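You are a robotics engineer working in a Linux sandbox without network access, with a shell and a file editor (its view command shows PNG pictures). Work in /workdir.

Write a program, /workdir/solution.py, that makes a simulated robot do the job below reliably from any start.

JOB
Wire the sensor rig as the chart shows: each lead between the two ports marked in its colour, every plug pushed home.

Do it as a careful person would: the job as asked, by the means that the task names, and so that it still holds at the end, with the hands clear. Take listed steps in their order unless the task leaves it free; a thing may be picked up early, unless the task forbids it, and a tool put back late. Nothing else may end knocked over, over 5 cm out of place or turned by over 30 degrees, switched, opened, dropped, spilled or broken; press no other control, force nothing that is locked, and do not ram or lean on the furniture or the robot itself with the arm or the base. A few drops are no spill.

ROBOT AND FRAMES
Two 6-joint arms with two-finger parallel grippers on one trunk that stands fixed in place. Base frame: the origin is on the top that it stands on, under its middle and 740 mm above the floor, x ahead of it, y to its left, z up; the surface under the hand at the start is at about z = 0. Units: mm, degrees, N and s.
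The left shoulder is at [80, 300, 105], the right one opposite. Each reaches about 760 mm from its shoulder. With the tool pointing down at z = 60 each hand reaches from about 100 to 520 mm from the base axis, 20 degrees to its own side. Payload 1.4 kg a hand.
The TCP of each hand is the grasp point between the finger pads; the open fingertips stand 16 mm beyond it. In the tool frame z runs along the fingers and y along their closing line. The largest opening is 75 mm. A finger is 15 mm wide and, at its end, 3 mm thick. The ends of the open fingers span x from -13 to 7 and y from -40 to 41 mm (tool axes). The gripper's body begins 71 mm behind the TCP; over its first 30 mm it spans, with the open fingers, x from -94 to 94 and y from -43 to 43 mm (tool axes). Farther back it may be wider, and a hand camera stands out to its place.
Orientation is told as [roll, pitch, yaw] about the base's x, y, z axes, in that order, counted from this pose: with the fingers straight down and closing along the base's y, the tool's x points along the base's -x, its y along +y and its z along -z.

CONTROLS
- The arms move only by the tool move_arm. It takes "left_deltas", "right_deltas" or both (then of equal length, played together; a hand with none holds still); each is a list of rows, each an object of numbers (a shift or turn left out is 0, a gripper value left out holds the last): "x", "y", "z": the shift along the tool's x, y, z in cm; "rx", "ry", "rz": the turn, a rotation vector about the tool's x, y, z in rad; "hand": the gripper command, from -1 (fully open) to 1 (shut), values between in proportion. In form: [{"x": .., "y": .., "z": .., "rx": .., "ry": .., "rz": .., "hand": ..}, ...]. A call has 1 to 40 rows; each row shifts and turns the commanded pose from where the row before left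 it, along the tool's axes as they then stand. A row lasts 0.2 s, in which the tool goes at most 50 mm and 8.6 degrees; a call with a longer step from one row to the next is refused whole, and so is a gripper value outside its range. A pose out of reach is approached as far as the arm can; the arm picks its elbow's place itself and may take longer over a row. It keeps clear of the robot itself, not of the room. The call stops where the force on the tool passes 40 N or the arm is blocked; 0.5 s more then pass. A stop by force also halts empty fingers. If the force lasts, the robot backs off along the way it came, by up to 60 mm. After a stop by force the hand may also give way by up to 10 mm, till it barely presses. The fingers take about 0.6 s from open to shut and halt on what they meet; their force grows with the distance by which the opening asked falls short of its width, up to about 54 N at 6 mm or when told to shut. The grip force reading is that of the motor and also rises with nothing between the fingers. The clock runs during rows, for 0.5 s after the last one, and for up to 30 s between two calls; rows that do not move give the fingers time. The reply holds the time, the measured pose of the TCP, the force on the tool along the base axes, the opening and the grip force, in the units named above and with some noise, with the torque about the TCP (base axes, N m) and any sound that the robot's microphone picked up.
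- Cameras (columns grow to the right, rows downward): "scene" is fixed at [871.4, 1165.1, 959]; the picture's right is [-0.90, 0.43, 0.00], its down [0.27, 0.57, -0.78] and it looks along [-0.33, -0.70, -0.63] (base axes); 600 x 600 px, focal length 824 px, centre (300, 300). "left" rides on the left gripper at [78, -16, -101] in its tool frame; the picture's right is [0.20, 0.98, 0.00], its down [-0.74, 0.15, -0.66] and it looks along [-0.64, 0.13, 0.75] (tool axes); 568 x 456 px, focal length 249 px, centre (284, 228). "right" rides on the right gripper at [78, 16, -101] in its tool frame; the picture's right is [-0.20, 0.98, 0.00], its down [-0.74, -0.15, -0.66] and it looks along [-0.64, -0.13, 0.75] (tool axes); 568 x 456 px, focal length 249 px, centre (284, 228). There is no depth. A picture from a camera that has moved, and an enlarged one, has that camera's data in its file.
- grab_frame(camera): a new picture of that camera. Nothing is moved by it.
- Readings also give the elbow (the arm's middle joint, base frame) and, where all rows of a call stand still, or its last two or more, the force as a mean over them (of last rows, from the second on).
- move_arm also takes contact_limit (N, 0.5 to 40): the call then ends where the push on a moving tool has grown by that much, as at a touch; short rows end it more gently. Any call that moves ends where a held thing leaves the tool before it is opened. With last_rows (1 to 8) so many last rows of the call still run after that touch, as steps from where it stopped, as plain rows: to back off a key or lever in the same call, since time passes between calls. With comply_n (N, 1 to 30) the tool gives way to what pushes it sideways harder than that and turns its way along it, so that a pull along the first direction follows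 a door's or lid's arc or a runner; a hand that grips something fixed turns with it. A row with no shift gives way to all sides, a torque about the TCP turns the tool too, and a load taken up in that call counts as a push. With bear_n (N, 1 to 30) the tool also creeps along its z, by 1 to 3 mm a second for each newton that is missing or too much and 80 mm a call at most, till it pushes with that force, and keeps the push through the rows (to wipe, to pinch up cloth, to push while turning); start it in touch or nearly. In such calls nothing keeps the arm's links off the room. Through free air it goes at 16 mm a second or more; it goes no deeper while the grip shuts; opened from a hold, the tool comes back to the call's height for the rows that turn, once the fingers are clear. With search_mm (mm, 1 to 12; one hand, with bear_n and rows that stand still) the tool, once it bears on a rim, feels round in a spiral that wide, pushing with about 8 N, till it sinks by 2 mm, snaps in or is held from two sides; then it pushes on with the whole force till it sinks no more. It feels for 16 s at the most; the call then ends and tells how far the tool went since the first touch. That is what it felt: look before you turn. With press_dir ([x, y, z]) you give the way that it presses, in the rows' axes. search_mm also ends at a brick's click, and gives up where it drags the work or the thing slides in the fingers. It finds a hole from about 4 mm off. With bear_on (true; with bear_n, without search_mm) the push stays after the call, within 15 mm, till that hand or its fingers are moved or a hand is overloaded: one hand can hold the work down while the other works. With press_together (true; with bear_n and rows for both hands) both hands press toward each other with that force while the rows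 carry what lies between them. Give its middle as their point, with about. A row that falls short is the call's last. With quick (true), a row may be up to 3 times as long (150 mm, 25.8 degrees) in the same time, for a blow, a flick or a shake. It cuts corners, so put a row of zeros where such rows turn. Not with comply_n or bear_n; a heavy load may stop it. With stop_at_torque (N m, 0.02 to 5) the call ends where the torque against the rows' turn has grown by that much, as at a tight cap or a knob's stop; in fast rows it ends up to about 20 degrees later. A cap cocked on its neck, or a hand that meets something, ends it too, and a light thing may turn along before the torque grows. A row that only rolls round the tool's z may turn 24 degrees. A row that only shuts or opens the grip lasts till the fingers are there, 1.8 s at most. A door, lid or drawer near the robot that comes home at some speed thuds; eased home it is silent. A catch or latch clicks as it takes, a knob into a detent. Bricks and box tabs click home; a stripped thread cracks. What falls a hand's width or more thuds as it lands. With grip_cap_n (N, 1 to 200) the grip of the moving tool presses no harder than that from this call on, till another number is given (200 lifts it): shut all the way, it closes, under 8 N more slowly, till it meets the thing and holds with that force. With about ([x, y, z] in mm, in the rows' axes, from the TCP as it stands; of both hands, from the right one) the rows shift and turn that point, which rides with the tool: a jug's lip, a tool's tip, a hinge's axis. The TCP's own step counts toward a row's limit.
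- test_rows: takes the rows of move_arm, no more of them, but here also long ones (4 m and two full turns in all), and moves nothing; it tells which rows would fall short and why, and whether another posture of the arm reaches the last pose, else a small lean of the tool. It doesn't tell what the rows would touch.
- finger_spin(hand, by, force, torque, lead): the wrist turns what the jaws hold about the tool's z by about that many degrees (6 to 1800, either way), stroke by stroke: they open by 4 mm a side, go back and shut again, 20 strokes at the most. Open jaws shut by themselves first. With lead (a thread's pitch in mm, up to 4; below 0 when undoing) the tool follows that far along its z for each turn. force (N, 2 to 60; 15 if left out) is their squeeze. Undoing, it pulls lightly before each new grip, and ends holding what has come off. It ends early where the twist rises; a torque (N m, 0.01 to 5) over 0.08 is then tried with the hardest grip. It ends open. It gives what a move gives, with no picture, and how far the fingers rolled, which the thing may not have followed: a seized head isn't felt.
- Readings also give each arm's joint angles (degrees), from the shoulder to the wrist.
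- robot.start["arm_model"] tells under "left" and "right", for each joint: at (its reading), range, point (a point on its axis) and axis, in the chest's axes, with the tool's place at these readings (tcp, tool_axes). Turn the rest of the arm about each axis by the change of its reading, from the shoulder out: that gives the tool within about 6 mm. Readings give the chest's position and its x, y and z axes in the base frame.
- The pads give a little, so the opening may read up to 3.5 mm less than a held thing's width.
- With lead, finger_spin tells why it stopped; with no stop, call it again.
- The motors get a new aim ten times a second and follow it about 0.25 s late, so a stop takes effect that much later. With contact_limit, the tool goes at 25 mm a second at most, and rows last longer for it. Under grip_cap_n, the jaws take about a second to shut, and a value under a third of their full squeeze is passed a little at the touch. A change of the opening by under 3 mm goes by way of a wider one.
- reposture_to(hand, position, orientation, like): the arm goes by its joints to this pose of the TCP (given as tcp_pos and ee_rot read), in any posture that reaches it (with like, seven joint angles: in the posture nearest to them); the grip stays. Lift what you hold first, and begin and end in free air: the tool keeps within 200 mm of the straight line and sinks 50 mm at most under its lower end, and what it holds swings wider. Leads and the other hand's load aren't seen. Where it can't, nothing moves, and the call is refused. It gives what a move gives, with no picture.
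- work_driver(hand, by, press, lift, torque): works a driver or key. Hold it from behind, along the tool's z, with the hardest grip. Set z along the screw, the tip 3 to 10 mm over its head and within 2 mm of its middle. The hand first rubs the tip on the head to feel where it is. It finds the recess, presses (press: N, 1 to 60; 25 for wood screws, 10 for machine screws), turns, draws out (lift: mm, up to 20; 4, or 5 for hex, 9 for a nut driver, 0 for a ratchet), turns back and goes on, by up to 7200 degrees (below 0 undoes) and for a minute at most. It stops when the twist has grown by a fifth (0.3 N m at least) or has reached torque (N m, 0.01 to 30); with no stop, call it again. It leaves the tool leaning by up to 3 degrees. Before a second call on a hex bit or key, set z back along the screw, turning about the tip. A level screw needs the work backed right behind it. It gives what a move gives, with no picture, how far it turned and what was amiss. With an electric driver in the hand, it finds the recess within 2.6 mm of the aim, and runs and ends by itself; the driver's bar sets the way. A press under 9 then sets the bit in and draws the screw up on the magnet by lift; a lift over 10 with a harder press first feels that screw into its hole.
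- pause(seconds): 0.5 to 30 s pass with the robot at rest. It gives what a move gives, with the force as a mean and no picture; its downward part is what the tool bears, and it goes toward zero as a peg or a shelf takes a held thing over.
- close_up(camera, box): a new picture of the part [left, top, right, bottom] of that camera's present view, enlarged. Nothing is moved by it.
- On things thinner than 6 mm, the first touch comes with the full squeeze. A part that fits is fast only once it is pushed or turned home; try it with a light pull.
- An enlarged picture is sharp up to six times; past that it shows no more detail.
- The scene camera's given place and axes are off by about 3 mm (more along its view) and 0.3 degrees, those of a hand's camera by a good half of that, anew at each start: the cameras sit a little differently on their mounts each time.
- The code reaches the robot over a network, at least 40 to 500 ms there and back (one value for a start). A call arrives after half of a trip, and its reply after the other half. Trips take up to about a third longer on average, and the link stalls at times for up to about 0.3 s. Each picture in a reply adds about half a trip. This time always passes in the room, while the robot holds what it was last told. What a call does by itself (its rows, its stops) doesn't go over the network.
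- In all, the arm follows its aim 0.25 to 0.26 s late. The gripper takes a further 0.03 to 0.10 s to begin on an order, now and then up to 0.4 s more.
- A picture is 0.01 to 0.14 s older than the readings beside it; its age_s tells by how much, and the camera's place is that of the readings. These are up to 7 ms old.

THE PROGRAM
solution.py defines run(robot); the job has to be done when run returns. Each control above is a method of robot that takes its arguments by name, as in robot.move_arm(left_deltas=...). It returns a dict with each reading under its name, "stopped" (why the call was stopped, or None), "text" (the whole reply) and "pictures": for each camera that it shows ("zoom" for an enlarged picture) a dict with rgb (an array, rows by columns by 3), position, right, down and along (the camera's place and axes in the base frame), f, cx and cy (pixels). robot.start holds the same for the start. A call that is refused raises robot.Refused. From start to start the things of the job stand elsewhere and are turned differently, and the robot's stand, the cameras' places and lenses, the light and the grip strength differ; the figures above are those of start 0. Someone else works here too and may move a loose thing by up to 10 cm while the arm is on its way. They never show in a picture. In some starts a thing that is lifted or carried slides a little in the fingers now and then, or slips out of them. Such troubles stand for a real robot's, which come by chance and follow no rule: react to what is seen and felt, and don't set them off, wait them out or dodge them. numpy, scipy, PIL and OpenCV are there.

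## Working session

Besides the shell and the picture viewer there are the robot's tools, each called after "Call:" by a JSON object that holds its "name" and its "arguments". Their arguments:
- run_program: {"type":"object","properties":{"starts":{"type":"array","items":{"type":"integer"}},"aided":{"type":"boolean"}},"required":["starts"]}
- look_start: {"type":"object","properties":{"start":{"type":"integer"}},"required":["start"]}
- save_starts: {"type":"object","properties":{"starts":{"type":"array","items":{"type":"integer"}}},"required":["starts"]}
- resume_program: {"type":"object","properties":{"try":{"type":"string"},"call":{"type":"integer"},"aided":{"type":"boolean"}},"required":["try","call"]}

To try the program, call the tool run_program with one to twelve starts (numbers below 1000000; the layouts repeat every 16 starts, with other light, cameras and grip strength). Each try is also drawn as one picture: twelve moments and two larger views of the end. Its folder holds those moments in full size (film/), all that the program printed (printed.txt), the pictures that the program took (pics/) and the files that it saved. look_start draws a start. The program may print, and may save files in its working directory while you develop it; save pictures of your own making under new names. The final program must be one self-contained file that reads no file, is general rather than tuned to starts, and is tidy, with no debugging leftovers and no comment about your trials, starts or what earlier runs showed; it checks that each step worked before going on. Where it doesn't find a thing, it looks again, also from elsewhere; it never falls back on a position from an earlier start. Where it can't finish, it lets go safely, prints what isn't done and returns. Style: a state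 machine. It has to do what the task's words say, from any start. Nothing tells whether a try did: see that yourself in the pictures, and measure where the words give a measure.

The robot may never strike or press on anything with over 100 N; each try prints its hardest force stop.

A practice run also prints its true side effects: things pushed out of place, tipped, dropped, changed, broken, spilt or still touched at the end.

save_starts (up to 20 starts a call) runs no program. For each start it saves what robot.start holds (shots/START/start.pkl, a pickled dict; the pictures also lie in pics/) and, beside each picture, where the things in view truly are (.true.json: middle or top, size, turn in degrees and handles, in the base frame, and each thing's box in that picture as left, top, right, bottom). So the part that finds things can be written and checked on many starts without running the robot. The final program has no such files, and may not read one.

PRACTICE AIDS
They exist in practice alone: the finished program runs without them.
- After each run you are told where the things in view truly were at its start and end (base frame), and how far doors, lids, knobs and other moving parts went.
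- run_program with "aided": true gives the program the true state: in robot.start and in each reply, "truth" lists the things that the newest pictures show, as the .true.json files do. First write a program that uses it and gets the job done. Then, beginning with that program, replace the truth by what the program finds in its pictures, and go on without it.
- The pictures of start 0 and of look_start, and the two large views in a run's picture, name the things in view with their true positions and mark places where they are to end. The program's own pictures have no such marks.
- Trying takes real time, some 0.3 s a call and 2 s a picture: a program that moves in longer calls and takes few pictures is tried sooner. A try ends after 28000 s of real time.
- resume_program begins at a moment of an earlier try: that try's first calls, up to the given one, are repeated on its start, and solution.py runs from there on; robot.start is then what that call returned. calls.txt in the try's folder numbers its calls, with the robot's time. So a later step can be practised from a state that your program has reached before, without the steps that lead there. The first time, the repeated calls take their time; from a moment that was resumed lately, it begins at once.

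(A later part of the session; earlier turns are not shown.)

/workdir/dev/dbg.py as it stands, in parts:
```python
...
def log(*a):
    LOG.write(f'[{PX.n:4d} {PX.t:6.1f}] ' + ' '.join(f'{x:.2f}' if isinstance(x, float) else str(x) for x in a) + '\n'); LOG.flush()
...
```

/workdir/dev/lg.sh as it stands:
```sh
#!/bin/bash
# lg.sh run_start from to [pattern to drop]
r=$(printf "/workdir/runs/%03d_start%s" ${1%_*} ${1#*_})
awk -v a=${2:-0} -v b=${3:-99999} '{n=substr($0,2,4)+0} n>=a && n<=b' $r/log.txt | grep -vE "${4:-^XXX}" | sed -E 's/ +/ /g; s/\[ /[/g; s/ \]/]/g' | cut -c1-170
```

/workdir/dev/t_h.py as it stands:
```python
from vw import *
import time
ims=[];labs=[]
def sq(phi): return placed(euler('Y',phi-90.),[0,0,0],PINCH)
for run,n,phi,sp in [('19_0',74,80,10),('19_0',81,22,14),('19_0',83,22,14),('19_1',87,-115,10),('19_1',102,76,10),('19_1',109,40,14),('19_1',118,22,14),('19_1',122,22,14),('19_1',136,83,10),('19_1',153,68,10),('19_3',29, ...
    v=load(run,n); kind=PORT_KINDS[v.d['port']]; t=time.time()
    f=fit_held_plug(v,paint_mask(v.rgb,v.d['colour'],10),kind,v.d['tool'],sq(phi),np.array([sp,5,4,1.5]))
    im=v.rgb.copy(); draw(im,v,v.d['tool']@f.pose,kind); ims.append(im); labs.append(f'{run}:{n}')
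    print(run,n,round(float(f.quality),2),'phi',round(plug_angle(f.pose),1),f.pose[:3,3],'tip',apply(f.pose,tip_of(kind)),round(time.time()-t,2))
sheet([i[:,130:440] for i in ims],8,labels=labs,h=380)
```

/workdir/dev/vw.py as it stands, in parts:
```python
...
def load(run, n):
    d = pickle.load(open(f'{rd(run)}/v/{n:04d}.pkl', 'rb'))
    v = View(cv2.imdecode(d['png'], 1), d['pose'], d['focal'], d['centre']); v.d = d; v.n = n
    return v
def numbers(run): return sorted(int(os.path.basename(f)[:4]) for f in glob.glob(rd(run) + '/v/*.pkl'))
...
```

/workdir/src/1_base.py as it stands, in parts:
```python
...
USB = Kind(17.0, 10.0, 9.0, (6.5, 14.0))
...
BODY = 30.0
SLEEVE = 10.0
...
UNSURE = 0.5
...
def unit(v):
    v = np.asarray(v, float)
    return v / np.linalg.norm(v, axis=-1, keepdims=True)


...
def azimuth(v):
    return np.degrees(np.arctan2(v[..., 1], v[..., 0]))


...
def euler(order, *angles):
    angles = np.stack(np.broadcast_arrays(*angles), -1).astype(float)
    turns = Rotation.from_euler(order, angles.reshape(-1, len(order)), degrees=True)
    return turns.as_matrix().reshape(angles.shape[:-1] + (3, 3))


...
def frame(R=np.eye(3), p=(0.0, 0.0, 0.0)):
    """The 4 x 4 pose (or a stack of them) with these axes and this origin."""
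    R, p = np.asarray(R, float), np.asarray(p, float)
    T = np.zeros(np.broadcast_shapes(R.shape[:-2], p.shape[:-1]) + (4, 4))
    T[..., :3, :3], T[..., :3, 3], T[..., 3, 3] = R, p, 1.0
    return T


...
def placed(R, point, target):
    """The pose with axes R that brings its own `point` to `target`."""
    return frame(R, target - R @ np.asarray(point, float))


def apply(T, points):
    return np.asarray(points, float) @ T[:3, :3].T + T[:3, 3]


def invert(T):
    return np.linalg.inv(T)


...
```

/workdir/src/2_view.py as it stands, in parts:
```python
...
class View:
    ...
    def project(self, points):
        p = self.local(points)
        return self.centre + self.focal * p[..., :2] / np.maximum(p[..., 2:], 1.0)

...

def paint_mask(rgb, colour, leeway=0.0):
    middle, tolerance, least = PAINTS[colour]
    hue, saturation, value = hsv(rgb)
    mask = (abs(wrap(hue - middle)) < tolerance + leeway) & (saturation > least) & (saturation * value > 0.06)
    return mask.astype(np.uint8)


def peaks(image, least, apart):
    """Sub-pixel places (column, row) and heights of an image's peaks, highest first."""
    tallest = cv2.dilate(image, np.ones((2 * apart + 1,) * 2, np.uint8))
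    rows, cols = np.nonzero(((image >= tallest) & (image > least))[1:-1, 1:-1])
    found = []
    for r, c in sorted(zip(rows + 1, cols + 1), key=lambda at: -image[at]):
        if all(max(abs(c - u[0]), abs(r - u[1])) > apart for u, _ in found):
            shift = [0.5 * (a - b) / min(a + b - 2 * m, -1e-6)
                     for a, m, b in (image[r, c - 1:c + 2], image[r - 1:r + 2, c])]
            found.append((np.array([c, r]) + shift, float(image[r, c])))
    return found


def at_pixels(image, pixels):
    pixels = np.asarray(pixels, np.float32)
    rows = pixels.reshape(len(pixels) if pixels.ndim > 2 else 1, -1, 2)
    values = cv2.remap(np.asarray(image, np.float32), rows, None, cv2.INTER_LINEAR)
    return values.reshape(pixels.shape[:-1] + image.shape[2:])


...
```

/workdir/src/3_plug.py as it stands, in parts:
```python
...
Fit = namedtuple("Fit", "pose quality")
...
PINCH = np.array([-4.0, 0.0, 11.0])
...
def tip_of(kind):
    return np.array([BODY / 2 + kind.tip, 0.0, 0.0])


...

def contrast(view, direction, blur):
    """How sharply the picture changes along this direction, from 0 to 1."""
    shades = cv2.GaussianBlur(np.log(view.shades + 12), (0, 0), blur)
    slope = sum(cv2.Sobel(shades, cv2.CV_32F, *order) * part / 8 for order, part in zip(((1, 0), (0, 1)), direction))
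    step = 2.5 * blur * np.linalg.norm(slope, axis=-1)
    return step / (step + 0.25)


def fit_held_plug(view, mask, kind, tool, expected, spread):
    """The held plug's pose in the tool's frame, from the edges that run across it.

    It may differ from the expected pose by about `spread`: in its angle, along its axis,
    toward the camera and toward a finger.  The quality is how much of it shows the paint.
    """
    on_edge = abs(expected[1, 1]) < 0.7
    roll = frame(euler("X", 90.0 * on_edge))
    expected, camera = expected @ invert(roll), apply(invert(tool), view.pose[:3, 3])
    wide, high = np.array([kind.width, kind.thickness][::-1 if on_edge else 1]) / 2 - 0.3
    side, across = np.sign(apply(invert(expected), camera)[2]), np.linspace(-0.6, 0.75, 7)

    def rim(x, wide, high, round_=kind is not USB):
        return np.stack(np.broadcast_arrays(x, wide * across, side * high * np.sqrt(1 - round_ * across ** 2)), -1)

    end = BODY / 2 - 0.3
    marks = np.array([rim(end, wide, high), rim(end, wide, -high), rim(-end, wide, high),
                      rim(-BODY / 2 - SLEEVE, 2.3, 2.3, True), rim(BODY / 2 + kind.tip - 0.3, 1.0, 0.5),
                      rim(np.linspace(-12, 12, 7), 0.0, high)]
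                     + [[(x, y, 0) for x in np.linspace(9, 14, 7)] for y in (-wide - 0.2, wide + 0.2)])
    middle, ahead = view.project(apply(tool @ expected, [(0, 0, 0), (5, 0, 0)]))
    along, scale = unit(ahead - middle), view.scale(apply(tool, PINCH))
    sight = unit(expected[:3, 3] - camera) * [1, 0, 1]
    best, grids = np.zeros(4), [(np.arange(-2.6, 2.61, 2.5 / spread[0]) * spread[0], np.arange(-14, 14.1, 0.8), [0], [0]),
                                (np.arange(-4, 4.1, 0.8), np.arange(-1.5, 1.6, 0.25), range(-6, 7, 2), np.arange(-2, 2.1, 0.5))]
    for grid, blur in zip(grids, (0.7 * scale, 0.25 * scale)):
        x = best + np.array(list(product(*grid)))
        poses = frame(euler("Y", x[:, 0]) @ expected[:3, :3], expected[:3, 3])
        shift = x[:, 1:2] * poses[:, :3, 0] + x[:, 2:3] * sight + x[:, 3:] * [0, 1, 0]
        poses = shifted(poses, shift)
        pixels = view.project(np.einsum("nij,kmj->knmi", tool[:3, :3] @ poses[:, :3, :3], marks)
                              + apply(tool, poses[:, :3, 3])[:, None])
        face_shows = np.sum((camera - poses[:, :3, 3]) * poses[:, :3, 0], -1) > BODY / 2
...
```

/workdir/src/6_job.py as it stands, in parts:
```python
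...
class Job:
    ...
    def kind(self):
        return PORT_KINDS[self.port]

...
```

View /workdir/v/a.png

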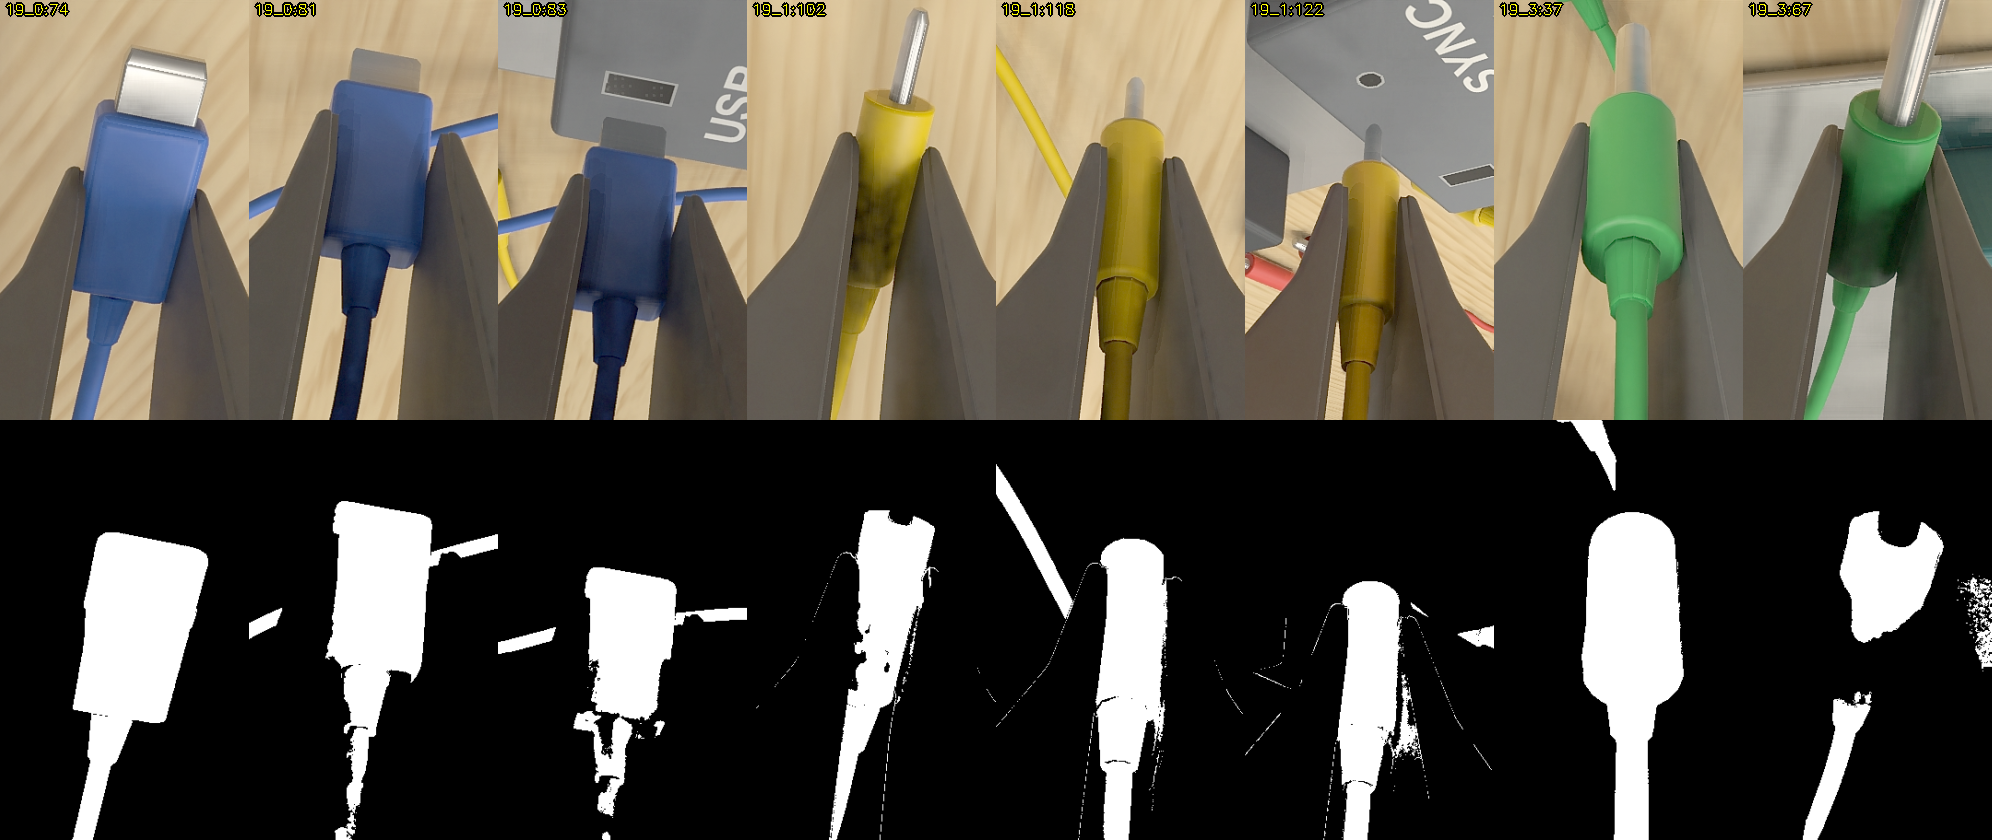

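```bash
cd /workdir && python3 - <<'EOF'
s=open('src/3_plug.py').read()
i=s.index('def contrast(')
s=s[:i]+'''def contrast(view, direction, blur):
    """How sharply the picture changes along this direction, from 0 to 1."""
    shades = cv2.GaussianBlur(np.log(view.shades + 10), (0, 0), blur)
    slope = sum(cv2.Sobel(shades, cv2.CV_32F, *order) * part / 8 for order, part in zip(((1, 0), (0, 1)), direction))
    step = 2.5 * blur * np.linalg.norm(slope, axis=-1)
    return step / (step + 0.3)


def plug_edges(kind, on_edge):
    """Edges of a plug that is seen from its z side, as rows of points.

    Each end of a part gives its near and its far rim; then come the parts' flanks.
    """
    order = slice(None, None, -1 if on_edge else 1)
    body = np.array([kind.width, kind.thickness])[order] / 2 - 0.4
    metal = np.array(kind.rim[::-1])[order] / 2 - 1
    end, tip, flat = BODY / 2 - 0.4, BODY / 2 + kind.tip, kind is USB

    def rims(x, half, across, flat):
        across = np.array(across)
        rise = half[1] * (1.0 if flat else np.sqrt(1 - across ** 2))
        return [np.stack(np.broadcast_arrays(x, half[0] * across, side * rise), -1) for side in (1, -1)]

    def flanks(xs, halves):
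        return [np.linspace((xs[0], side * halves[0], 0), (xs[1], side * halves[1], 0), 6) for side in (-1, 1)]

    middle, sides = np.linspace(-0.6, 0.7, 6), (-0.75, -0.65, -0.55, 0.55, 0.65, 0.75)
    ends = (rims(tip - 0.2, metal * (1.0 if flat else 0.5), middle, flat) + rims(end, body, sides, flat)
            + rims(-end, body, (-0.7, -0.6, 0.6, 0.68, 0.76, 0.84), flat) + rims(-end, body, middle, flat)
            + rims(-BODY / 2 - SLEEVE, (2.4, 2.4), middle, False))
    return np.array(ends + flanks((tip - 2, tip - 0.5 * kind.tip), [metal[0]] * 2) + flanks((13, 8), [body[0] + 0.35] * 2)
                    + flanks((-19, -24), (3.1, 2.4)) + [np.linspace((-12, 0, body[1]), (10, 0, body[1]), 6)])


def fit_held_plug(view, mask, kind, tool, expected, spread):
    """The held plug's pose in the tool's frame, from the edges of its parts.

    It may differ from the expected pose by about `spread`: in its angle, along its axis,
    across it and toward a finger.  The quality is how much of it shows the paint.
    """
    on_edge = abs(expected[1, 1]) < 0.7
    roll = frame(euler("X", 90.0 * on_edge))
    expected, camera = expected @ invert(roll), apply(invert(tool), view.pose[:3, 3])
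    edges = plug_edges(kind, on_edge) * [1, 1, np.sign(apply(invert(expected), camera)[2])]
    middle, ahead = view.project(apply(tool @ expected, [(0, 0, 0), (5, 0, 0)]))
    along, scale = unit(ahead - middle), view.scale(apply(tool, PINCH))
    nose = np.array([BODY / 2, 0, 0])
    sight = unit(apply(expected, nose) - camera)
    moves = np.array([unit(np.cross([0, 1, 0], sight)), sight, [0, 1, 0]])

    def poses_of(x):
        return placed(euler("Y", x[:, 0]) @ expected[:3, :3], nose, apply(expected, nose) + x[:, 1:] @ moves)

    def judge(x, blur):
        poses = poses_of(x)
        world = tool @ poses
        pixels = view.project(np.einsum("nij,kmj->knmi", world[:, :3, :3], edges, optimize=True) + world[:, None, :3, 3])
        before = np.sum((camera - poses[:, :3, 3]) * poses[:, :3, 0], -1)[:, None, None]
        tip, front, rear = (np.where(shows, pixels[far], pixels[far - 1]) for shows, far in (
            (before > tip_of(kind)[0], 1), (before > BODY / 2, 3), (before < -BODY / 2, 5)))
        ends, sides = contrast(view, along, blur), contrast(view, along[::-1] * [1, -1], blur)
        soft, step = cv2.GaussianBlur(mask, (0, 0), blur), 2 * blur * along
        terms = [(10, ends, tip), (10, ends, front), (8, ends, rear), (8, ends, pixels[6]), (10, ends, pixels[8]),
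                 (8, soft, front - step), (-8, soft, front + step), (4, soft, rear + step), (-4, soft, rear - step),
                 (6, soft, pixels[16])] + [(5, sides, flank) for flank in pixels[10:16]]
        shift = (poses[:, :3, 3] - expected[:3, 3]) @ expected[:3, :3]
        strays = np.c_[x[:, 0], shift[:, [0, 2, 1]]] / spread
        return (sum(weight * at_pixels(image, places).mean(-1) for weight, image, places in terms)
                - 0.5 * np.sum(strays ** 2, -1)), at_pixels(mask, pixels[16]).mean(-1)

    random = np.random.default_rng(0)
    x = random.normal(size=(8000, 4)) * [1.3 * spread[0], spread[1] + 0.3 * spread[0], spread[2], spread[3]]
    for blur, kept in ((1.0, 150), (0.6, 80), (0.35, 40), (0.22, 25), (0.16, 15)):
        scores, paint = judge(x, max(blur * scale, 0.8))
        best = np.argsort(-scores)[:kept]
        pose, quality = poses_of(x[best[:10]].mean(0, keepdims=True))[0], paint[best[0]]
        x = x[random.choice(best, 2500)] + random.normal(size=(2500, 4)) * blur * [3, 0.6, 2.5, 0.5]
    return Fit(pose @ roll, quality)
'''
open('src/3_plug.py','w').write(s)
s=open('src/2_view.py').read()
s=s.replace('''def peaks(image''','''def paint_map(rgb, colour, leeway=0.0):
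    """The paint as 1 and the rest as 0, but UNSURE where it is too dark to tell."""
    return np.where(paint_mask(rgb, colour, leeway), 1, UNSURE * (rgb.max(2) < 22)).astype(np.float32)


def peaks(image''')
open('src/2_view.py','w').write(s)
EOF
cd dev && sed -i 's/paint_mask(/paint_map(/; s/\[sp,5,4,1.5\]/[sp,5,3,1.0]/' t_h.py && sed -i 's/im=v.rgb.copy()/im=(255*(v.rgb\/255.)**0.6).astype(np.uint8)/' t_h.py && python3 t_h.py
```

```text
19_0 74 1.0 phi 94.7 [ 1.64  0.65 14.7 ] tip [25.56  0.65 12.74] 0.88
19_0 81 1.0 phi 23.0 [-4.21  0.29 16.88] tip [ 5.17  0.29 38.97] 0.77
19_0 83 1.0 phi 23.4 [-6.8   1.06 21.81] tip [ 2.71  1.06 43.84] 0.77
19_1 87 1.0 phi -107.7 [-4.97 -0.59  6.26] tip [-32.59  -0.59  -2.57] 0.81
19_1 102 1.0 phi 75.5 [ 0.3   0.22 11.01] tip [28.38  0.22 18.27] 0.75
19_1 109 1.0 phi 70.8 [-1.59  1.   14.41] tip [25.79  1.   23.98] 0.77
19_1 118 1.0 phi 16.2 [ 2.28 -0.1   5.48] tip [10.38 -0.1  33.32] 0.77
19_1 122 1.0 phi 16.6 [ 1.91 -0.07  5.98] tip [10.18 -0.07 33.77] 0.6
19_1 136 1.0 phi 76.2 [-3.19  0.3  11.1 ] tip [24.97  0.3  18.02] 0.66
19_1 153 1.0 phi 57.2 [-1.18  0.45 15.44] tip [23.2   0.45 31.14] 0.69
19_3 29 1.0 phi 89.6 [-0.73  0.28  8.49] tip [44.27  0.28  8.82] 0.68
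19_3 37 1.0 phi 4.5 [6.17 0.57 3.48] tip [ 9.67  0.57 48.34] 0.69
19_3 41 1.0 phi 5.0 [6.43 0.58 2.91] tip [10.32  0.58 47.74] 0.69
19_3 67 0.8 phi 91.4 [1.54 0.39 8.04] tip [46.52  0.39  6.9 ] 0.71
19_3 78 0.74 phi 78.6 [-0.72  0.26  7.79] tip [43.39  0.26 16.65] 0.7
```

View /workdir/v/a.png

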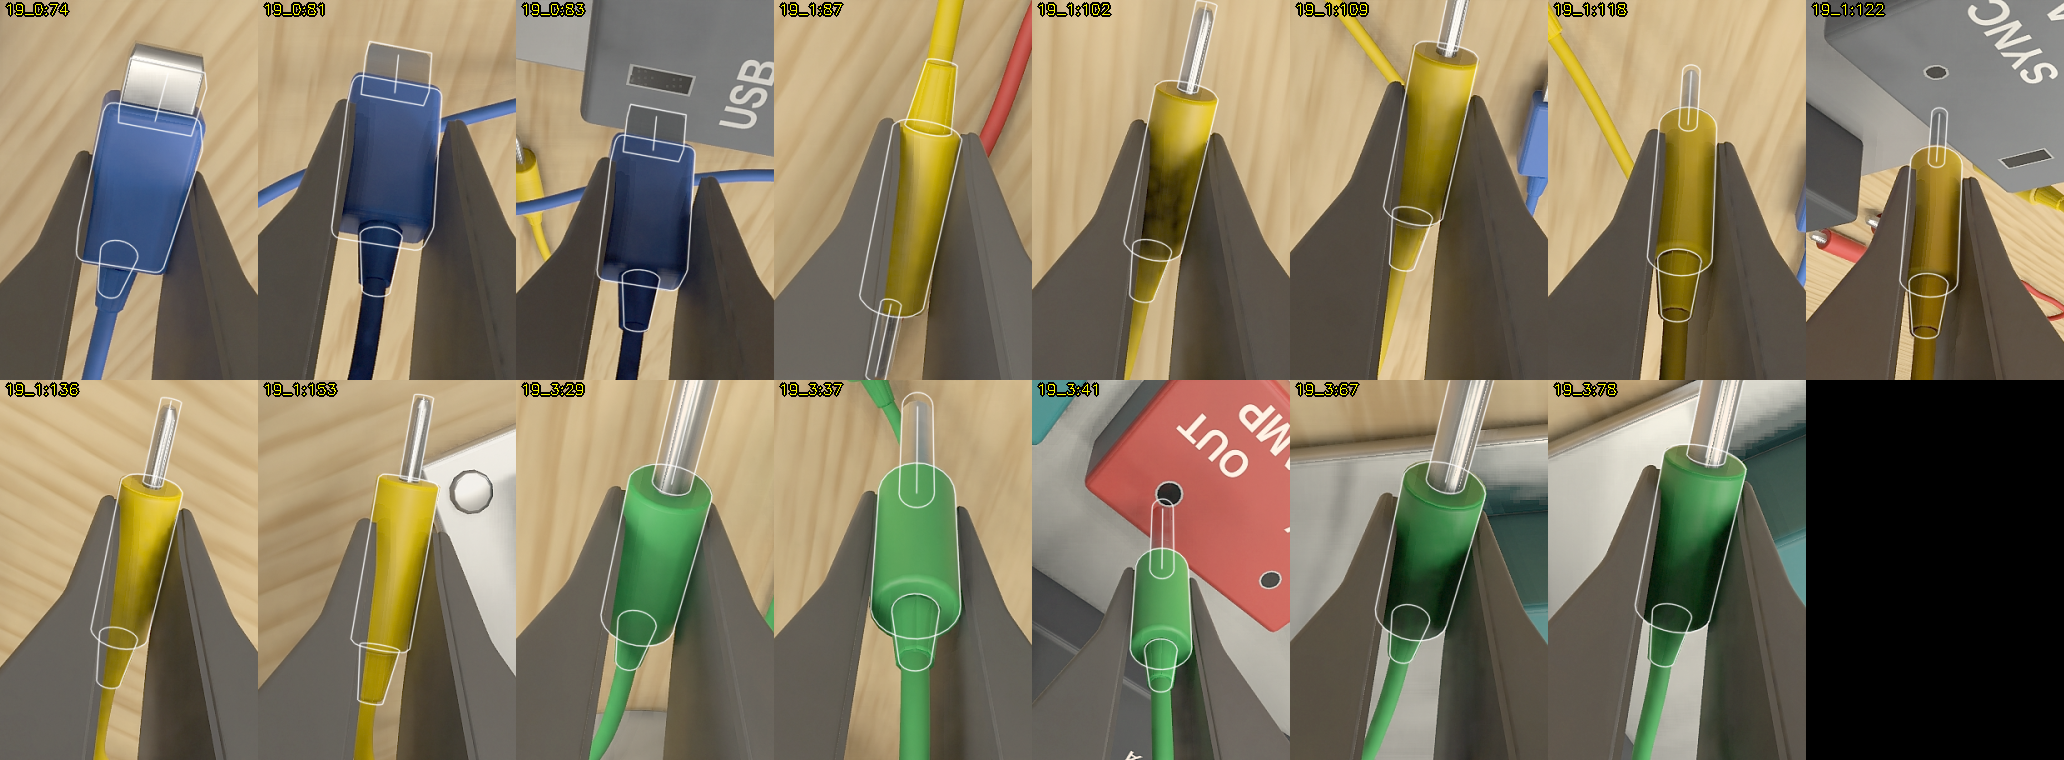

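```bash
cd /workdir && dev/lg.sh 19_3 24 52 'ports|learn' && echo && dev/lg.sh 19_0 70 95
```

```text
[24 44.0] move [258.1 -153.6 50.2] az -178 el 1 roll -0 err [0.7 -1.1 0.3] 0.3deg o 30.10 
[25 44.0] loose v25 q 0.90 [257.1 -152.4 2.6] az -178 el -5 roll 0 (0.2s)
[25 44.0] grasp ('[255.2 -152.5 12.1] az -178 el -0 roll 0', 30.0, 13, True) (0.1s)
[26 46.1] move [255.2 -152.5 12.2] az -178 el -0 roll -0 err [-0.5 -0.5 1.9] 0.2deg o 30.00 
[27 47.1] grip 0.00 60.00 -> 12.70
[28 48.5] move [255.2 -152.5 65.2] az -178 el -0 roll -0 err [-1.7 -1.8 -2.2] 0.4deg o 12.70 tip [211.1 -155. 47.4]
[29 48.5] held v29 q 0.44 phi 86.6 c [-2.1 0.5 10.5] tip [42.9 1.1 13.2] o 12.70 (0.1s)
[29 48.5] STATE turn green 9
[29 48.5] turning ((155, -80, 180), '[182.7 -80.5 50.7] az 180 el -38 roll 0') (0.1s)
[30 51.5] move [190.6 -80.5 50.8] az 180 el -38 roll -0 err [-0.3 -1.9 -1.] 0.6deg o 12.70 tip [164.4 -81.5 13.2]
[31 52.2] move [190.6 -80.5 50.8] az 180 el -38 roll -0 err [0. -1.2 -1.2] 0.1deg o 12.70 tip [165. -80.5 12.8]
[32 54.5] grip 0.00 1.00 -> 13.20
[33 58.5] move [161.4 -80.5 70.3] az 180 el -3 roll -0 err [0.9 -0.6 -2.4] 0.6deg LEAN o 13.20 tip [120.3 -80. 52.1]
[34 59.7] move [175.4 -80.5 70.3] az 180 el -3 roll -0 err [0.7 -1.5 -2.4] 0.8deg o 13.20 tip [134.1 -81.1 52.2]
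[35 60.5] grip 0.00 60.00 -> 12.70
[36 61.6] move [186.4 -80.5 115.3] az 180 el -3 roll -0 err [1.2 -0.6 -3.4] 0.6deg o 12.70 tip [145.6 -80.1 96.3]
[37 61.6] held v37 q 0.59 phi 3.2 c [7.1 0.2 1.7] tip [9.6 0.5 46.7] o 12.70 (0.2s)
[37 61.6] STATE insert green 9
[38 66.6] move [20.6 -42.9 92.2] az -60 el -3 roll -0 err [0.8 0.7 -1.2] 0.6deg o 12.70 tip [24.9 -47.9 43.9]
[39 67.4] move [20.6 -42.9 92.2] az -60 el -3 roll -0 err [1.1 -0.7 -2.2] 0.4deg o 12.70 tip [25.4 -49.9 42.9]
[40 68.2] move [20.6 -42.9 92.2] az -60 el -3 roll -0 err [0.6 0.3 -0.2] 0.3deg o 12.70 tip [24.8 -48.8 45.]
[41 68.2] held v41 q 0.60 phi 4.2 c [6.7 0.4 2.5] tip [9.9 0.4 47.3] o 12.70 (0.1s)
[41 68.2] port [([0.5, -1.0], 0.85)]
[42 69.3] move [21.5 -44.3 90.] az -60 el -4 roll -0 err [-0.6 0.4 -1.] 0.8deg o 12.70 tip [24.3 -50.2 41.2]
[43 70.2] move [21.5 -44.3 90.] az -60 el -4 roll -0 err [0. -0.6 -0.2] 0.3deg o 12.70 tip [24.4 -50.8 41.9]
[44 71.0] move [21.5 -44.3 87.5] az -60 el -4 roll -0 err [-0.3 0.2 0.9] 0.3deg o 12.70 tip [24. -49.9 40.5]
[45 71.9] move [21.5 -44.3 87.5] az -60 el -4 roll -0 err [-0.6 -1.8 -0.4] 0.2deg o 12.70 tip [23.8 -52. 39.3]
[46 72.6] move [21.5 -44.3 87.5] az -60 el -4 roll -0 err [-0.3 -0.3 0.4] 0.2deg o 12.70 tip [24. -50.3 40.]
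[47 74.0] move [21.5 -44.3 79.] az -60 el -4 roll -0 err [-0.6 0.7 3.4] 0.6deg o 12.70 tip [23.6 -49. 34.4]
[48 75.4] move [21.5 -44.3 78.4] az -60 el -4 roll -0 err [0.8 -0.4 -5.7] 0.6deg LEAN o 12.70 tip [25.3 -51. 24.9]
[49 77.0] move [21.5 -44.3 68.9] az -60 el -4 roll -0 err [0.7 -0.2 -5.7] 0.5deg LEAN o 12.70 tip [25.1 -50.8 15.3]
[50 78.6] heard snap
[50 78.6] move [21.5 -44.3 59.3] az -60 el -4 roll -0 err [0.3 -0.5 -6.7] 0.7deg LEAN o 12.70 tip [24.7 -51.2 4.8]
[51 79.6] move [21.5 -44.3 54.] az -60 el -4 roll -0 err [0.2 -0.6 -0.7] 0.6deg o 12.70 tip [24.7 -51.2 5.5]
[51 79.6] STATE release green 9
[52 80.5] grip 26.70 None -> 26.50

[70 139.3] loose v70 q 0.94 [-206.2 -199.9 -2.5] az 27 el -6 roll -1 (0.3s)
[70 139.3] grasp ('[-210.3 -201.9 11.4] az 27 el 9 roll 0', 33.0, 27, True) (0.2s)
[71 142.2] move [-210.2 -201.9 11.3] az 27 el 9 roll 0 err [-1. -0.1 3.2] 0.2deg o 32.60 
[72 143.4] grip 0.00 60.00 -> 15.90
[73 145.1] move [-210.2 -201.9 64.3] az 27 el 9 roll 0 err [-0.3 -0.8 -4.2] 0.5deg o 15.90 tip [-184. -189.8 40.6]
[74 145.1] held v74 q 0.53 phi 80.1 c [-0.3 1. 17.4] tip [23.3 1.5 21.5] o 15.90 (0.1s)
[74 145.1] STATE turn blue 6
[74 145.1] turning ((-155, -80, 0), '[-163.8 -79.1 52.1] az 0 el -35 roll 0') (0.2s)
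[75 149.1] move [-171.8 -79.2 52.1] az -0 el -35 roll 0 err [0.1 1.6 0.9] 0.3deg o 15.80 tip [-164.9 -78.9 21.9]
[76 150.6] grip 0.00 1.00 -> 16.70
[77 154.6] move [-156.6 -79.1 65.6] az -0 el -3 roll 0 err [1.8 -0.7 -0.3] 0.7deg LEAN o 16.70 tip [-132.7 -81.7 42.6]
[78 156.0] move [-170.6 -79.1 65.6] az -0 el -3 roll 0 err [0.1 -1.2 -0.8] 0.6deg o 16.70 tip [-148.3 -82.1 42.1]
[79 157.6] grip 0.00 60.00 -> 16.10
[80 159.1] move [-181.6 -79.1 110.6] az -0 el -3 roll 0 err [0.5 0.3 -0.6] 0.4deg o 16.10 tip [-159. -80.5 87.3]
[81 159.1] held v81 q 0.49 phi 24.7 c [-6.9 0.6 21.8] tip [3.1 0.8 43.6] o 16.10 (0.5s)
[81 159.1] STATE insert blue 6
[82 162.7] move [-116.6 -49. 85.9] az -1 el -25 roll -1 err [0.3 1.2 0.8] 0.6deg o 16.10 tip [-131.4 -47.6 45.7]
[83 162.7] held v83 q 0.41 phi 24.1 c [-6.5 0.5 21.4] tip [3.3 0.8 43.3] o 16.10 (0.1s)
[83 162.7] port [([-0.3, 0.4], 0.88)]
[84 164.4] move [-117.6 -48.8 82.8] az -1 el -24 roll -1 err [1.8 0.5 -0.5] 0.5deg o 16.10 tip [-130.2 -48.3 41.4]
[85 165.4] move [-117.6 -48.8 82.8] az -1 el -24 roll -1 err [0.4 1. -1.] 0.1deg o 16.10 tip [-131.8 -47.6 40.9]
[86 166.6] move [-117.6 -48.8 82.8] az -1 el -24 roll -1 err [0.2 0.4 -1.] 0.2deg o 16.10 tip [-132.1 -48.3 40.9]
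[87 167.6] move [-117.6 -48.8 80.3] az -1 el -24 roll -1 err [-0.2 0.5 0.7] 0.2deg o 16.10 tip [-132.5 -48.1 40.1]
[88 168.7] move [-117.6 -48.8 80.3] az -1 el -24 roll -1 err [0.2 0.3 0.1] 0.2deg o 16.10 tip [-131.9 -48.3 39.5]
[89 170.4] move [-117.6 -48.8 71.8] az -1 el -24 roll -1 err [-1.6 0.3 2.7] 0.4deg o 16.10 tip [-134. -48.4 33.7]
[90 172.3] move [-117.6 -48.8 70.5] az -1 el -24 roll -1 err [-0.4 0.3 0.8] 0.3deg LEAN o 16.10 tip [-132.7 -48.3 30.5]
[91 174.4] heard snap
[91 174.4] move [-117.6 -48.8 67.8] az -1 el -24 roll -1 err [0.5 -0.4 -3.3] 0.7deg LEAN o 16.10 tip [-131.3 -49.3 23.5]
[92 175.8] move [-117.6 -48.8 67.8] az -1 el -24 roll -1 err [-1.9 0.2 -1.5] 0.3deg o 16.10 tip [-134.2 -48.5 25.5]
[92 175.8] STATE release blue 6
[93 177.1] grip 30.10 None -> 30.20
[94 178.6] move [-117.6 -48.9 137.8] az -1 el -24 roll -1 err [-0.4 -0.8 -2.8] 0.5deg o 30.20 tip [-132.5 -49.8 94.1]
[94 178.6] STATE choose blue 6
[95 178.6] STATE search blue 3
```

```bash
cd /workdir && dev/lg.sh 19_5 15 200 'ports|learn|move' | head -70
```

```text
[15 28.0] STATE study_chart None None
[18 33.0] chart {'purple': [0, 10], 'yellow': [1, 7], 'red': [2, 8], 'blue': [3, 6], 'green': [4, 9], 'orange': [5, 11]} [-31.4 252.4 137.7] az 8 el -0 roll 63
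[18 33.0] STATE choose None None
[18 33.0] STATE search red 2
[19 33.0] spots v19 [[-248, 103], [-260, 64]]
[20 33.0] loose v20 q 0.84 [-253.6 105.7 5.1] az -4 el -5 roll 0 (0.2s)
[20 33.0] grasp ('[-251.8 103.6 15.4] az -5 el 0 roll -10', 28.0, 17, True) (0.1s)
[20 33.0] STATE pick red 2
[20 33.0] grasp ('[-251.8 103.6 15.4] az -5 el 0 roll -10', 28.0, 17, True) (0.1s)
[24 41.5] loose v24 q 0.87 [-256.9 108.5 0.8] az -6 el -8 roll 0 (0.2s)
[24 41.5] grasp ('[-256.1 109. 13.2] az 29 el 8 roll -5', 28.0, 50, True) (0.1s)
[28 46.5] loose v28 q 0.88 [-256.2 106.3 1.] az -9 el -8 roll 0 (0.2s)
[28 46.5] grasp ('[-258.9 104.8 11.8] az -10 el -3 roll -10', 21.0, 45, True) (0.1s)
[32 51.8] loose v32 q 0.89 [-254.6 106.7 -0.2] az -6 el -7 roll 0 (0.2s)
[32 51.8] grasp ('[-258.4 108.3 11.9] az 30 el 4 roll -4', 28.0, 59, True) (0.2s)
[34 56.4] grip 0.00 60.00 -> 0.20
[35 57.5] grip 28.00 None -> 27.80
[36 58.6] STATE search red 2
[38 62.8] spots v38 [[-252, 65], [-836, 58]]
[39 62.8] loose v39 q 0.87 [-261.3 69.2 -3.9] az -4 el -6 roll 0 (0.2s)
[39 62.8] grasp None (1.0s)
[40 62.8] spots v40 [[-254, 85]]
[41 62.8] loose v41 q 0.88 [-247.9 99.6 -34.] az -12 el -9 roll 1 (0.2s)
[41 62.8] grasp None (1.0s)
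[43 68.1] spots v43 [[-260, 65], [-818, 63], [-245, 83]]
[44 68.1] loose v44 q 0.89 [-261.4 69.6 -4.] az -2 el -8 roll 1 (0.2s)
[44 68.1] grasp None (1.0s)
[45 68.1] loose v45 q 0.90 [-261.4 69.6 -4.] az -2 el -8 roll 1 (0.3s)
[45 68.1] grasp None (1.2s)
[47 74.1] spots v47 [[-243, 80]]
[48 74.1] loose v48 q 0.84 [-261.2 73.4 -6.1] az 2 el -9 roll 1 (0.2s)
[48 74.1] grasp None (1.1s)
[50 78.6] spots v50 [[-254, 64], [-819, 65]]
[51 78.6] loose v51 q 0.87 [-269.7 73.1 -11.1] az -3 el -5 roll 0 (0.2s)
[51 78.6] grasp None (0.9s)
[53 83.3] spots v53 [[-811, 83]]
[55 86.7] spots v55 []
[57 90.1] spots v57 [[-244, 83]]
[58 90.1] loose v58 q 0.87 [-264.5 94.1 -12.4] az -14 el -4 roll 0 (0.3s)
[58 90.1] grasp None (0.9s)
[60 95.9] spots v60 [[-800, 98]]
[62 99.9] spots v62 [[-244, 78]]
[63 99.9] loose v63 q 0.87 [-262.4 100.3 -14.5] az -12 el -3 roll 0 (0.4s)
[63 99.9] grasp None (1.1s)
[65 104.9] spots v65 []
[67 107.6] spots v67 []
[69 110.8] spots v69 []
[69 110.8] STATE put_aside red 2
[69 110.8] laydown [298.7 -0.7 22.3] az -150 el 11 roll -0 (0.1s)
[72 115.8] grip 26.00 None -> 26.60
[73 116.9] STATE choose red 2
[73 116.9] STATE search yellow 1
[74 116.9] spots v74 [[-253, 24], [-253, -17]]
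[75 116.9] loose v75 q 0.95 [-252.5 29.8 -8.2] az -7 el -3 roll 0 (0.4s)
[75 116.9] grasp None (1.3s)
[76 116.9] loose v76 q 0.96 [-257.6 -14. 4.9] az -7 el -2 roll 0 (0.2s)
[76 116.9] grasp ('[-257.2 -14.1 16.9] az -7 el 8 roll 0', 27.0, 2, True) (0.1s)
[76 116.9] STATE pick yellow 7
[76 116.9] grasp ('[-257.2 -14.1 16.9] az -7 el 8 roll 0', 27.0, 2, True) (0.1s)
[77 121.7] SHORT left hand out of reach, approached as far as the arm can row 4 (row 4: the arm would meet the other arm; short by 15.0 mm and 3.0 degrees)
[77 121.7] STATE search yellow 7
[78 123.2] SHORT left hand out of reach, approached as far as the arm can row 3 (row 3: the arm would meet the other arm; short by 17.0 mm and 3.0 degrees)
[79 123.2] spots v79 []
[80 123.2] spots v80 [[-263, -15], [-248, 22]]
[81 123.2] loose v81 q 0.95 [-257.7 -14. 4.7] az -7 el -3 roll 0 (0.2s)
[81 123.2] grasp ('[-258.1 -13.5 17.6] az 17 el 12 roll -1', 27.0, 22, True) (0.1s)
[81 123.2] STATE pick yellow 7
[81 123.2] grasp ('[-258.1 -13.5 17.6] az 17 el 12 roll -1', 27.0, 22, True) (0.1s)
[82 125.7] SHORT left hand out of reach, approached as far as the arm can row 1 (row 1: the arm would meet the other arm; short by 9.0 mm and 2.0 degrees)
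[82 125.7] STATE search yellow 7
```

```bash
cd /workdir && dev/lg.sh 19_5 66 83 'ports|learn|loose|spots'; cd dev; python3 - <<'EOF'
from vw import *
import glob
for r in sorted(glob.glob('/workdir/runs/01[89]*')):
    ns=numbers(r)
    if not ns: continue
    v=load(r,ns[-1]); B=v.d['base']; S=pickle.load(open(r+'/start.pkl','rb'))
    fl=np.array(S['arm_model']['left']['point'][0])*[1,1,0]; fr=np.array(S['arm_model']['right']['point'][0])*[1,1,0]
    print(r[-11:], 'az',round(azimuth(B[:3,0])), 'L',apply(B,fl).round(), 'R',apply(B,fr).round(),'Rtcp',apply(B,S['right_tcp_pos']).round(), round(azimuth(np.array(S['right_tcp_pos'])-fr)))
print(S['arm_model']['right'])
EOF
```

```text
[66 107.6] move [181.1 -133.4 132.8] az -148 el -30 roll 0 err [-4.3 -1.7 4.] 3.5deg o 27.90 tip [168.2 -141.4 111.9]
[68 110.8] move [370.1 5. 132.5] az -152 el -15 roll 0 err [-1.5 -3.9 -6.] 2.8deg o 27.90 tip [354.2 -7. 105.1]
[69 110.8] STATE put_aside red 2
[69 110.8] laydown [298.7 -0.7 22.3] az -150 el 11 roll -0 (0.1s)
[70 113.2] move [298.8 -0.7 37.3] az -150 el 11 roll 0 err [3.8 4.9 -9.] 0.6deg o 27.90 tip [282.2 -7.9 15.2]
[71 114.4] move [298.8 -0.7 22.3] az -150 el 11 roll 0 err [-1. -1.7 -3.9] 2.8deg o 27.90 tip [277. -14.9 6.3]
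[72 115.8] grip 26.00 None -> 26.60
[73 116.9] move [327.1 30.5 71.1] az -149 el 1 roll 3 err [6.8 5.3 -8.5] 0.3deg o 26.60 tip [315.5 25.9 45.5]
[73 116.9] STATE choose red 2
[73 116.9] STATE search yellow 1
[75 116.9] grasp None (1.3s)
[76 116.9] grasp ('[-257.2 -14.1 16.9] az -7 el 8 roll 0', 27.0, 2, True) (0.1s)
[76 116.9] STATE pick yellow 7
[76 116.9] grasp ('[-257.2 -14.1 16.9] az -7 el 8 roll 0', 27.0, 2, True) (0.1s)
[77 121.7] SHORT left hand out of reach, approached as far as the arm can row 4 (row 4: the arm would meet the other arm; short by 15.0 mm and 3.0 degrees)
[77 121.7] move [-279.6 3.5 48.5] az -8 el 2 roll -4 err [623.6 74.2 87.3] 137.5deg o 26.60 
[77 121.7] STATE search yellow 7
[78 123.2] SHORT left hand out of reach, approached as far as the arm can row 3 (row 3: the arm would meet the other arm; short by 17.0 mm and 3.0 degrees)
[78 123.2] move [-241.9 -29.2 139.8] az -43 el -10 roll -0 err [520.8 127.9 -5.3] 92.0deg o 26.60 
[81 123.2] grasp ('[-258.1 -13.5 17.6] az 17 el 12 roll -1', 27.0, 22, True) (0.1s)
[81 123.2] STATE pick yellow 7
[81 123.2] grasp ('[-258.1 -13.5 17.6] az 17 el 12 roll -1', 27.0, 22, True) (0.1s)
[82 125.7] SHORT left hand out of reach, approached as far as the arm can row 1 (row 1: the arm would meet the other arm; short by 9.0 mm and 2.0 degrees)
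[82 125.7] move [-259.4 -13.1 55.1] az 17 el 12 roll -2 err [540.4 113.2 79.2] 153.0deg o 26.60 
[82 125.7] STATE search yellow 7
[83 126.7] SHORT left hand out of reach, approached as far as the arm can row 1 (row 1: the arm would meet the other arm; short by 17.0 mm and 2.0 degrees)
[83 126.7] move [-242. -29.1 139.7] az -43 el -10 roll -0 err [525. 132.5 -5.] 91.8deg o 26.60 
/018_start0 az 135 L [ 144. -295.   -9.] R [571. 127.  -7.] Rtcp [284. 304. 124.] 14
/018_start1 az 0 L [ 60. 300.   0.] R [  60. -300.    0.] Rtcp [ 307. -297.  125.] 1
018_start10 az 135 L [ 146. -301.   -8.] R [570. 123.  -6.] Rtcp [283. 297. 117.] 14
018_start12 az 135 L [ 145. -294.   -7.] R [573. 127.  -4.] Rtcp [398. 300. 123.] 1
/018_start2 az 135 L [ 145. -304.  -10.] R [566. 123.  -7.] Rtcp [387. 294. 177.] 1
/018_start3 az 135 L [ 153. -303.   -6.] R [580. 119.  -5.] Rtcp [294. 295. 118.] 14
/018_start4 az 135 L [ 142. -293.   -7.] R [568. 129.  -3.] Rtcp [393. 301. 122.] 1
/018_start5 az 0 L [ 60. 300.   0.] R [  60. -300.    0.] Rtcp [ 306. -297.  126.] 1
/018_start6 az 0 L [ 60. 300.   0.] R [  60. -300.    0.] Rtcp [ 307. -299.  125.] 0
/018_start7 az 135 L [ 142. -293.   -5.] R [569. 129.  -4.] Rtcp [283. 306. 118.] 14
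/018_start8 az 134 L [  37. -290.   -4.] R [467. 129.  -6.] Rtcp [296. 303. 125.] 0
/018_start9 az 135 L [ 154. -303.   -8.] R [581. 119.  -7.] Rtcp [404. 292. 120.] 1
/019_start0 az 135 L [ 145. -296.   -5.] R [571. 126.  -6.] Rtcp [284. 303. 124.] 14
/019_start1 az 134 L [ 158. -305.   -2.] R [588. 113.  -1.] Rtcp [415. 287. 127.] 1
/019_start3 az 135 L [ 155. -302.   -2.] R [581. 120.   0.] Rtcp [294. 296. 123.] 14
/019_start5 az 135 L [  51. -299.   -5.] R [477. 124.  -6.] Rtcp [303. 295. 123.] 1
{'at': [0.44, 5.14, 0.0, 99.39, 76.91, 89.72, 0.25], 'range': [[-148.0, 173.0], [-88.0, 118.0], [0.0, 0.0], [2.0, 175.0], [-88.0, 88.0], [2.0, 178.0], [-118.0, 118.0]], 'point': [[60.0, -300.0, -40.9], [80.0, -299.8, 0.0], [80.0, -299.8, 0.0], [103.7, -299.6, 263.0], [355.9, -297.7, 259.6], [393.5, -297.4, 184.6], [353.1, -297.6, 150.3]], 'axis': [[0.0, 0.0, 1.0], [-0.0077, 1.0, 0.0], [0.0, 0.0, 0.0], [-0.0077, 1.0, 0.0], [-0.0077, 1.0, 0.0], [-0.9997, -0.0077, 0.0253], [-0.0254, 0.0046, -0.9997]], 'slides': [False, False, False, False, False, False, False], 'tcp': [305.8, -297.1, 20.5], 'tool_axes': [[-0.9997, -0.0033, 0.0254], [-0.0031, 1.0, 0.0047], [-0.0254, 0.0046, -0.9997]]}
```

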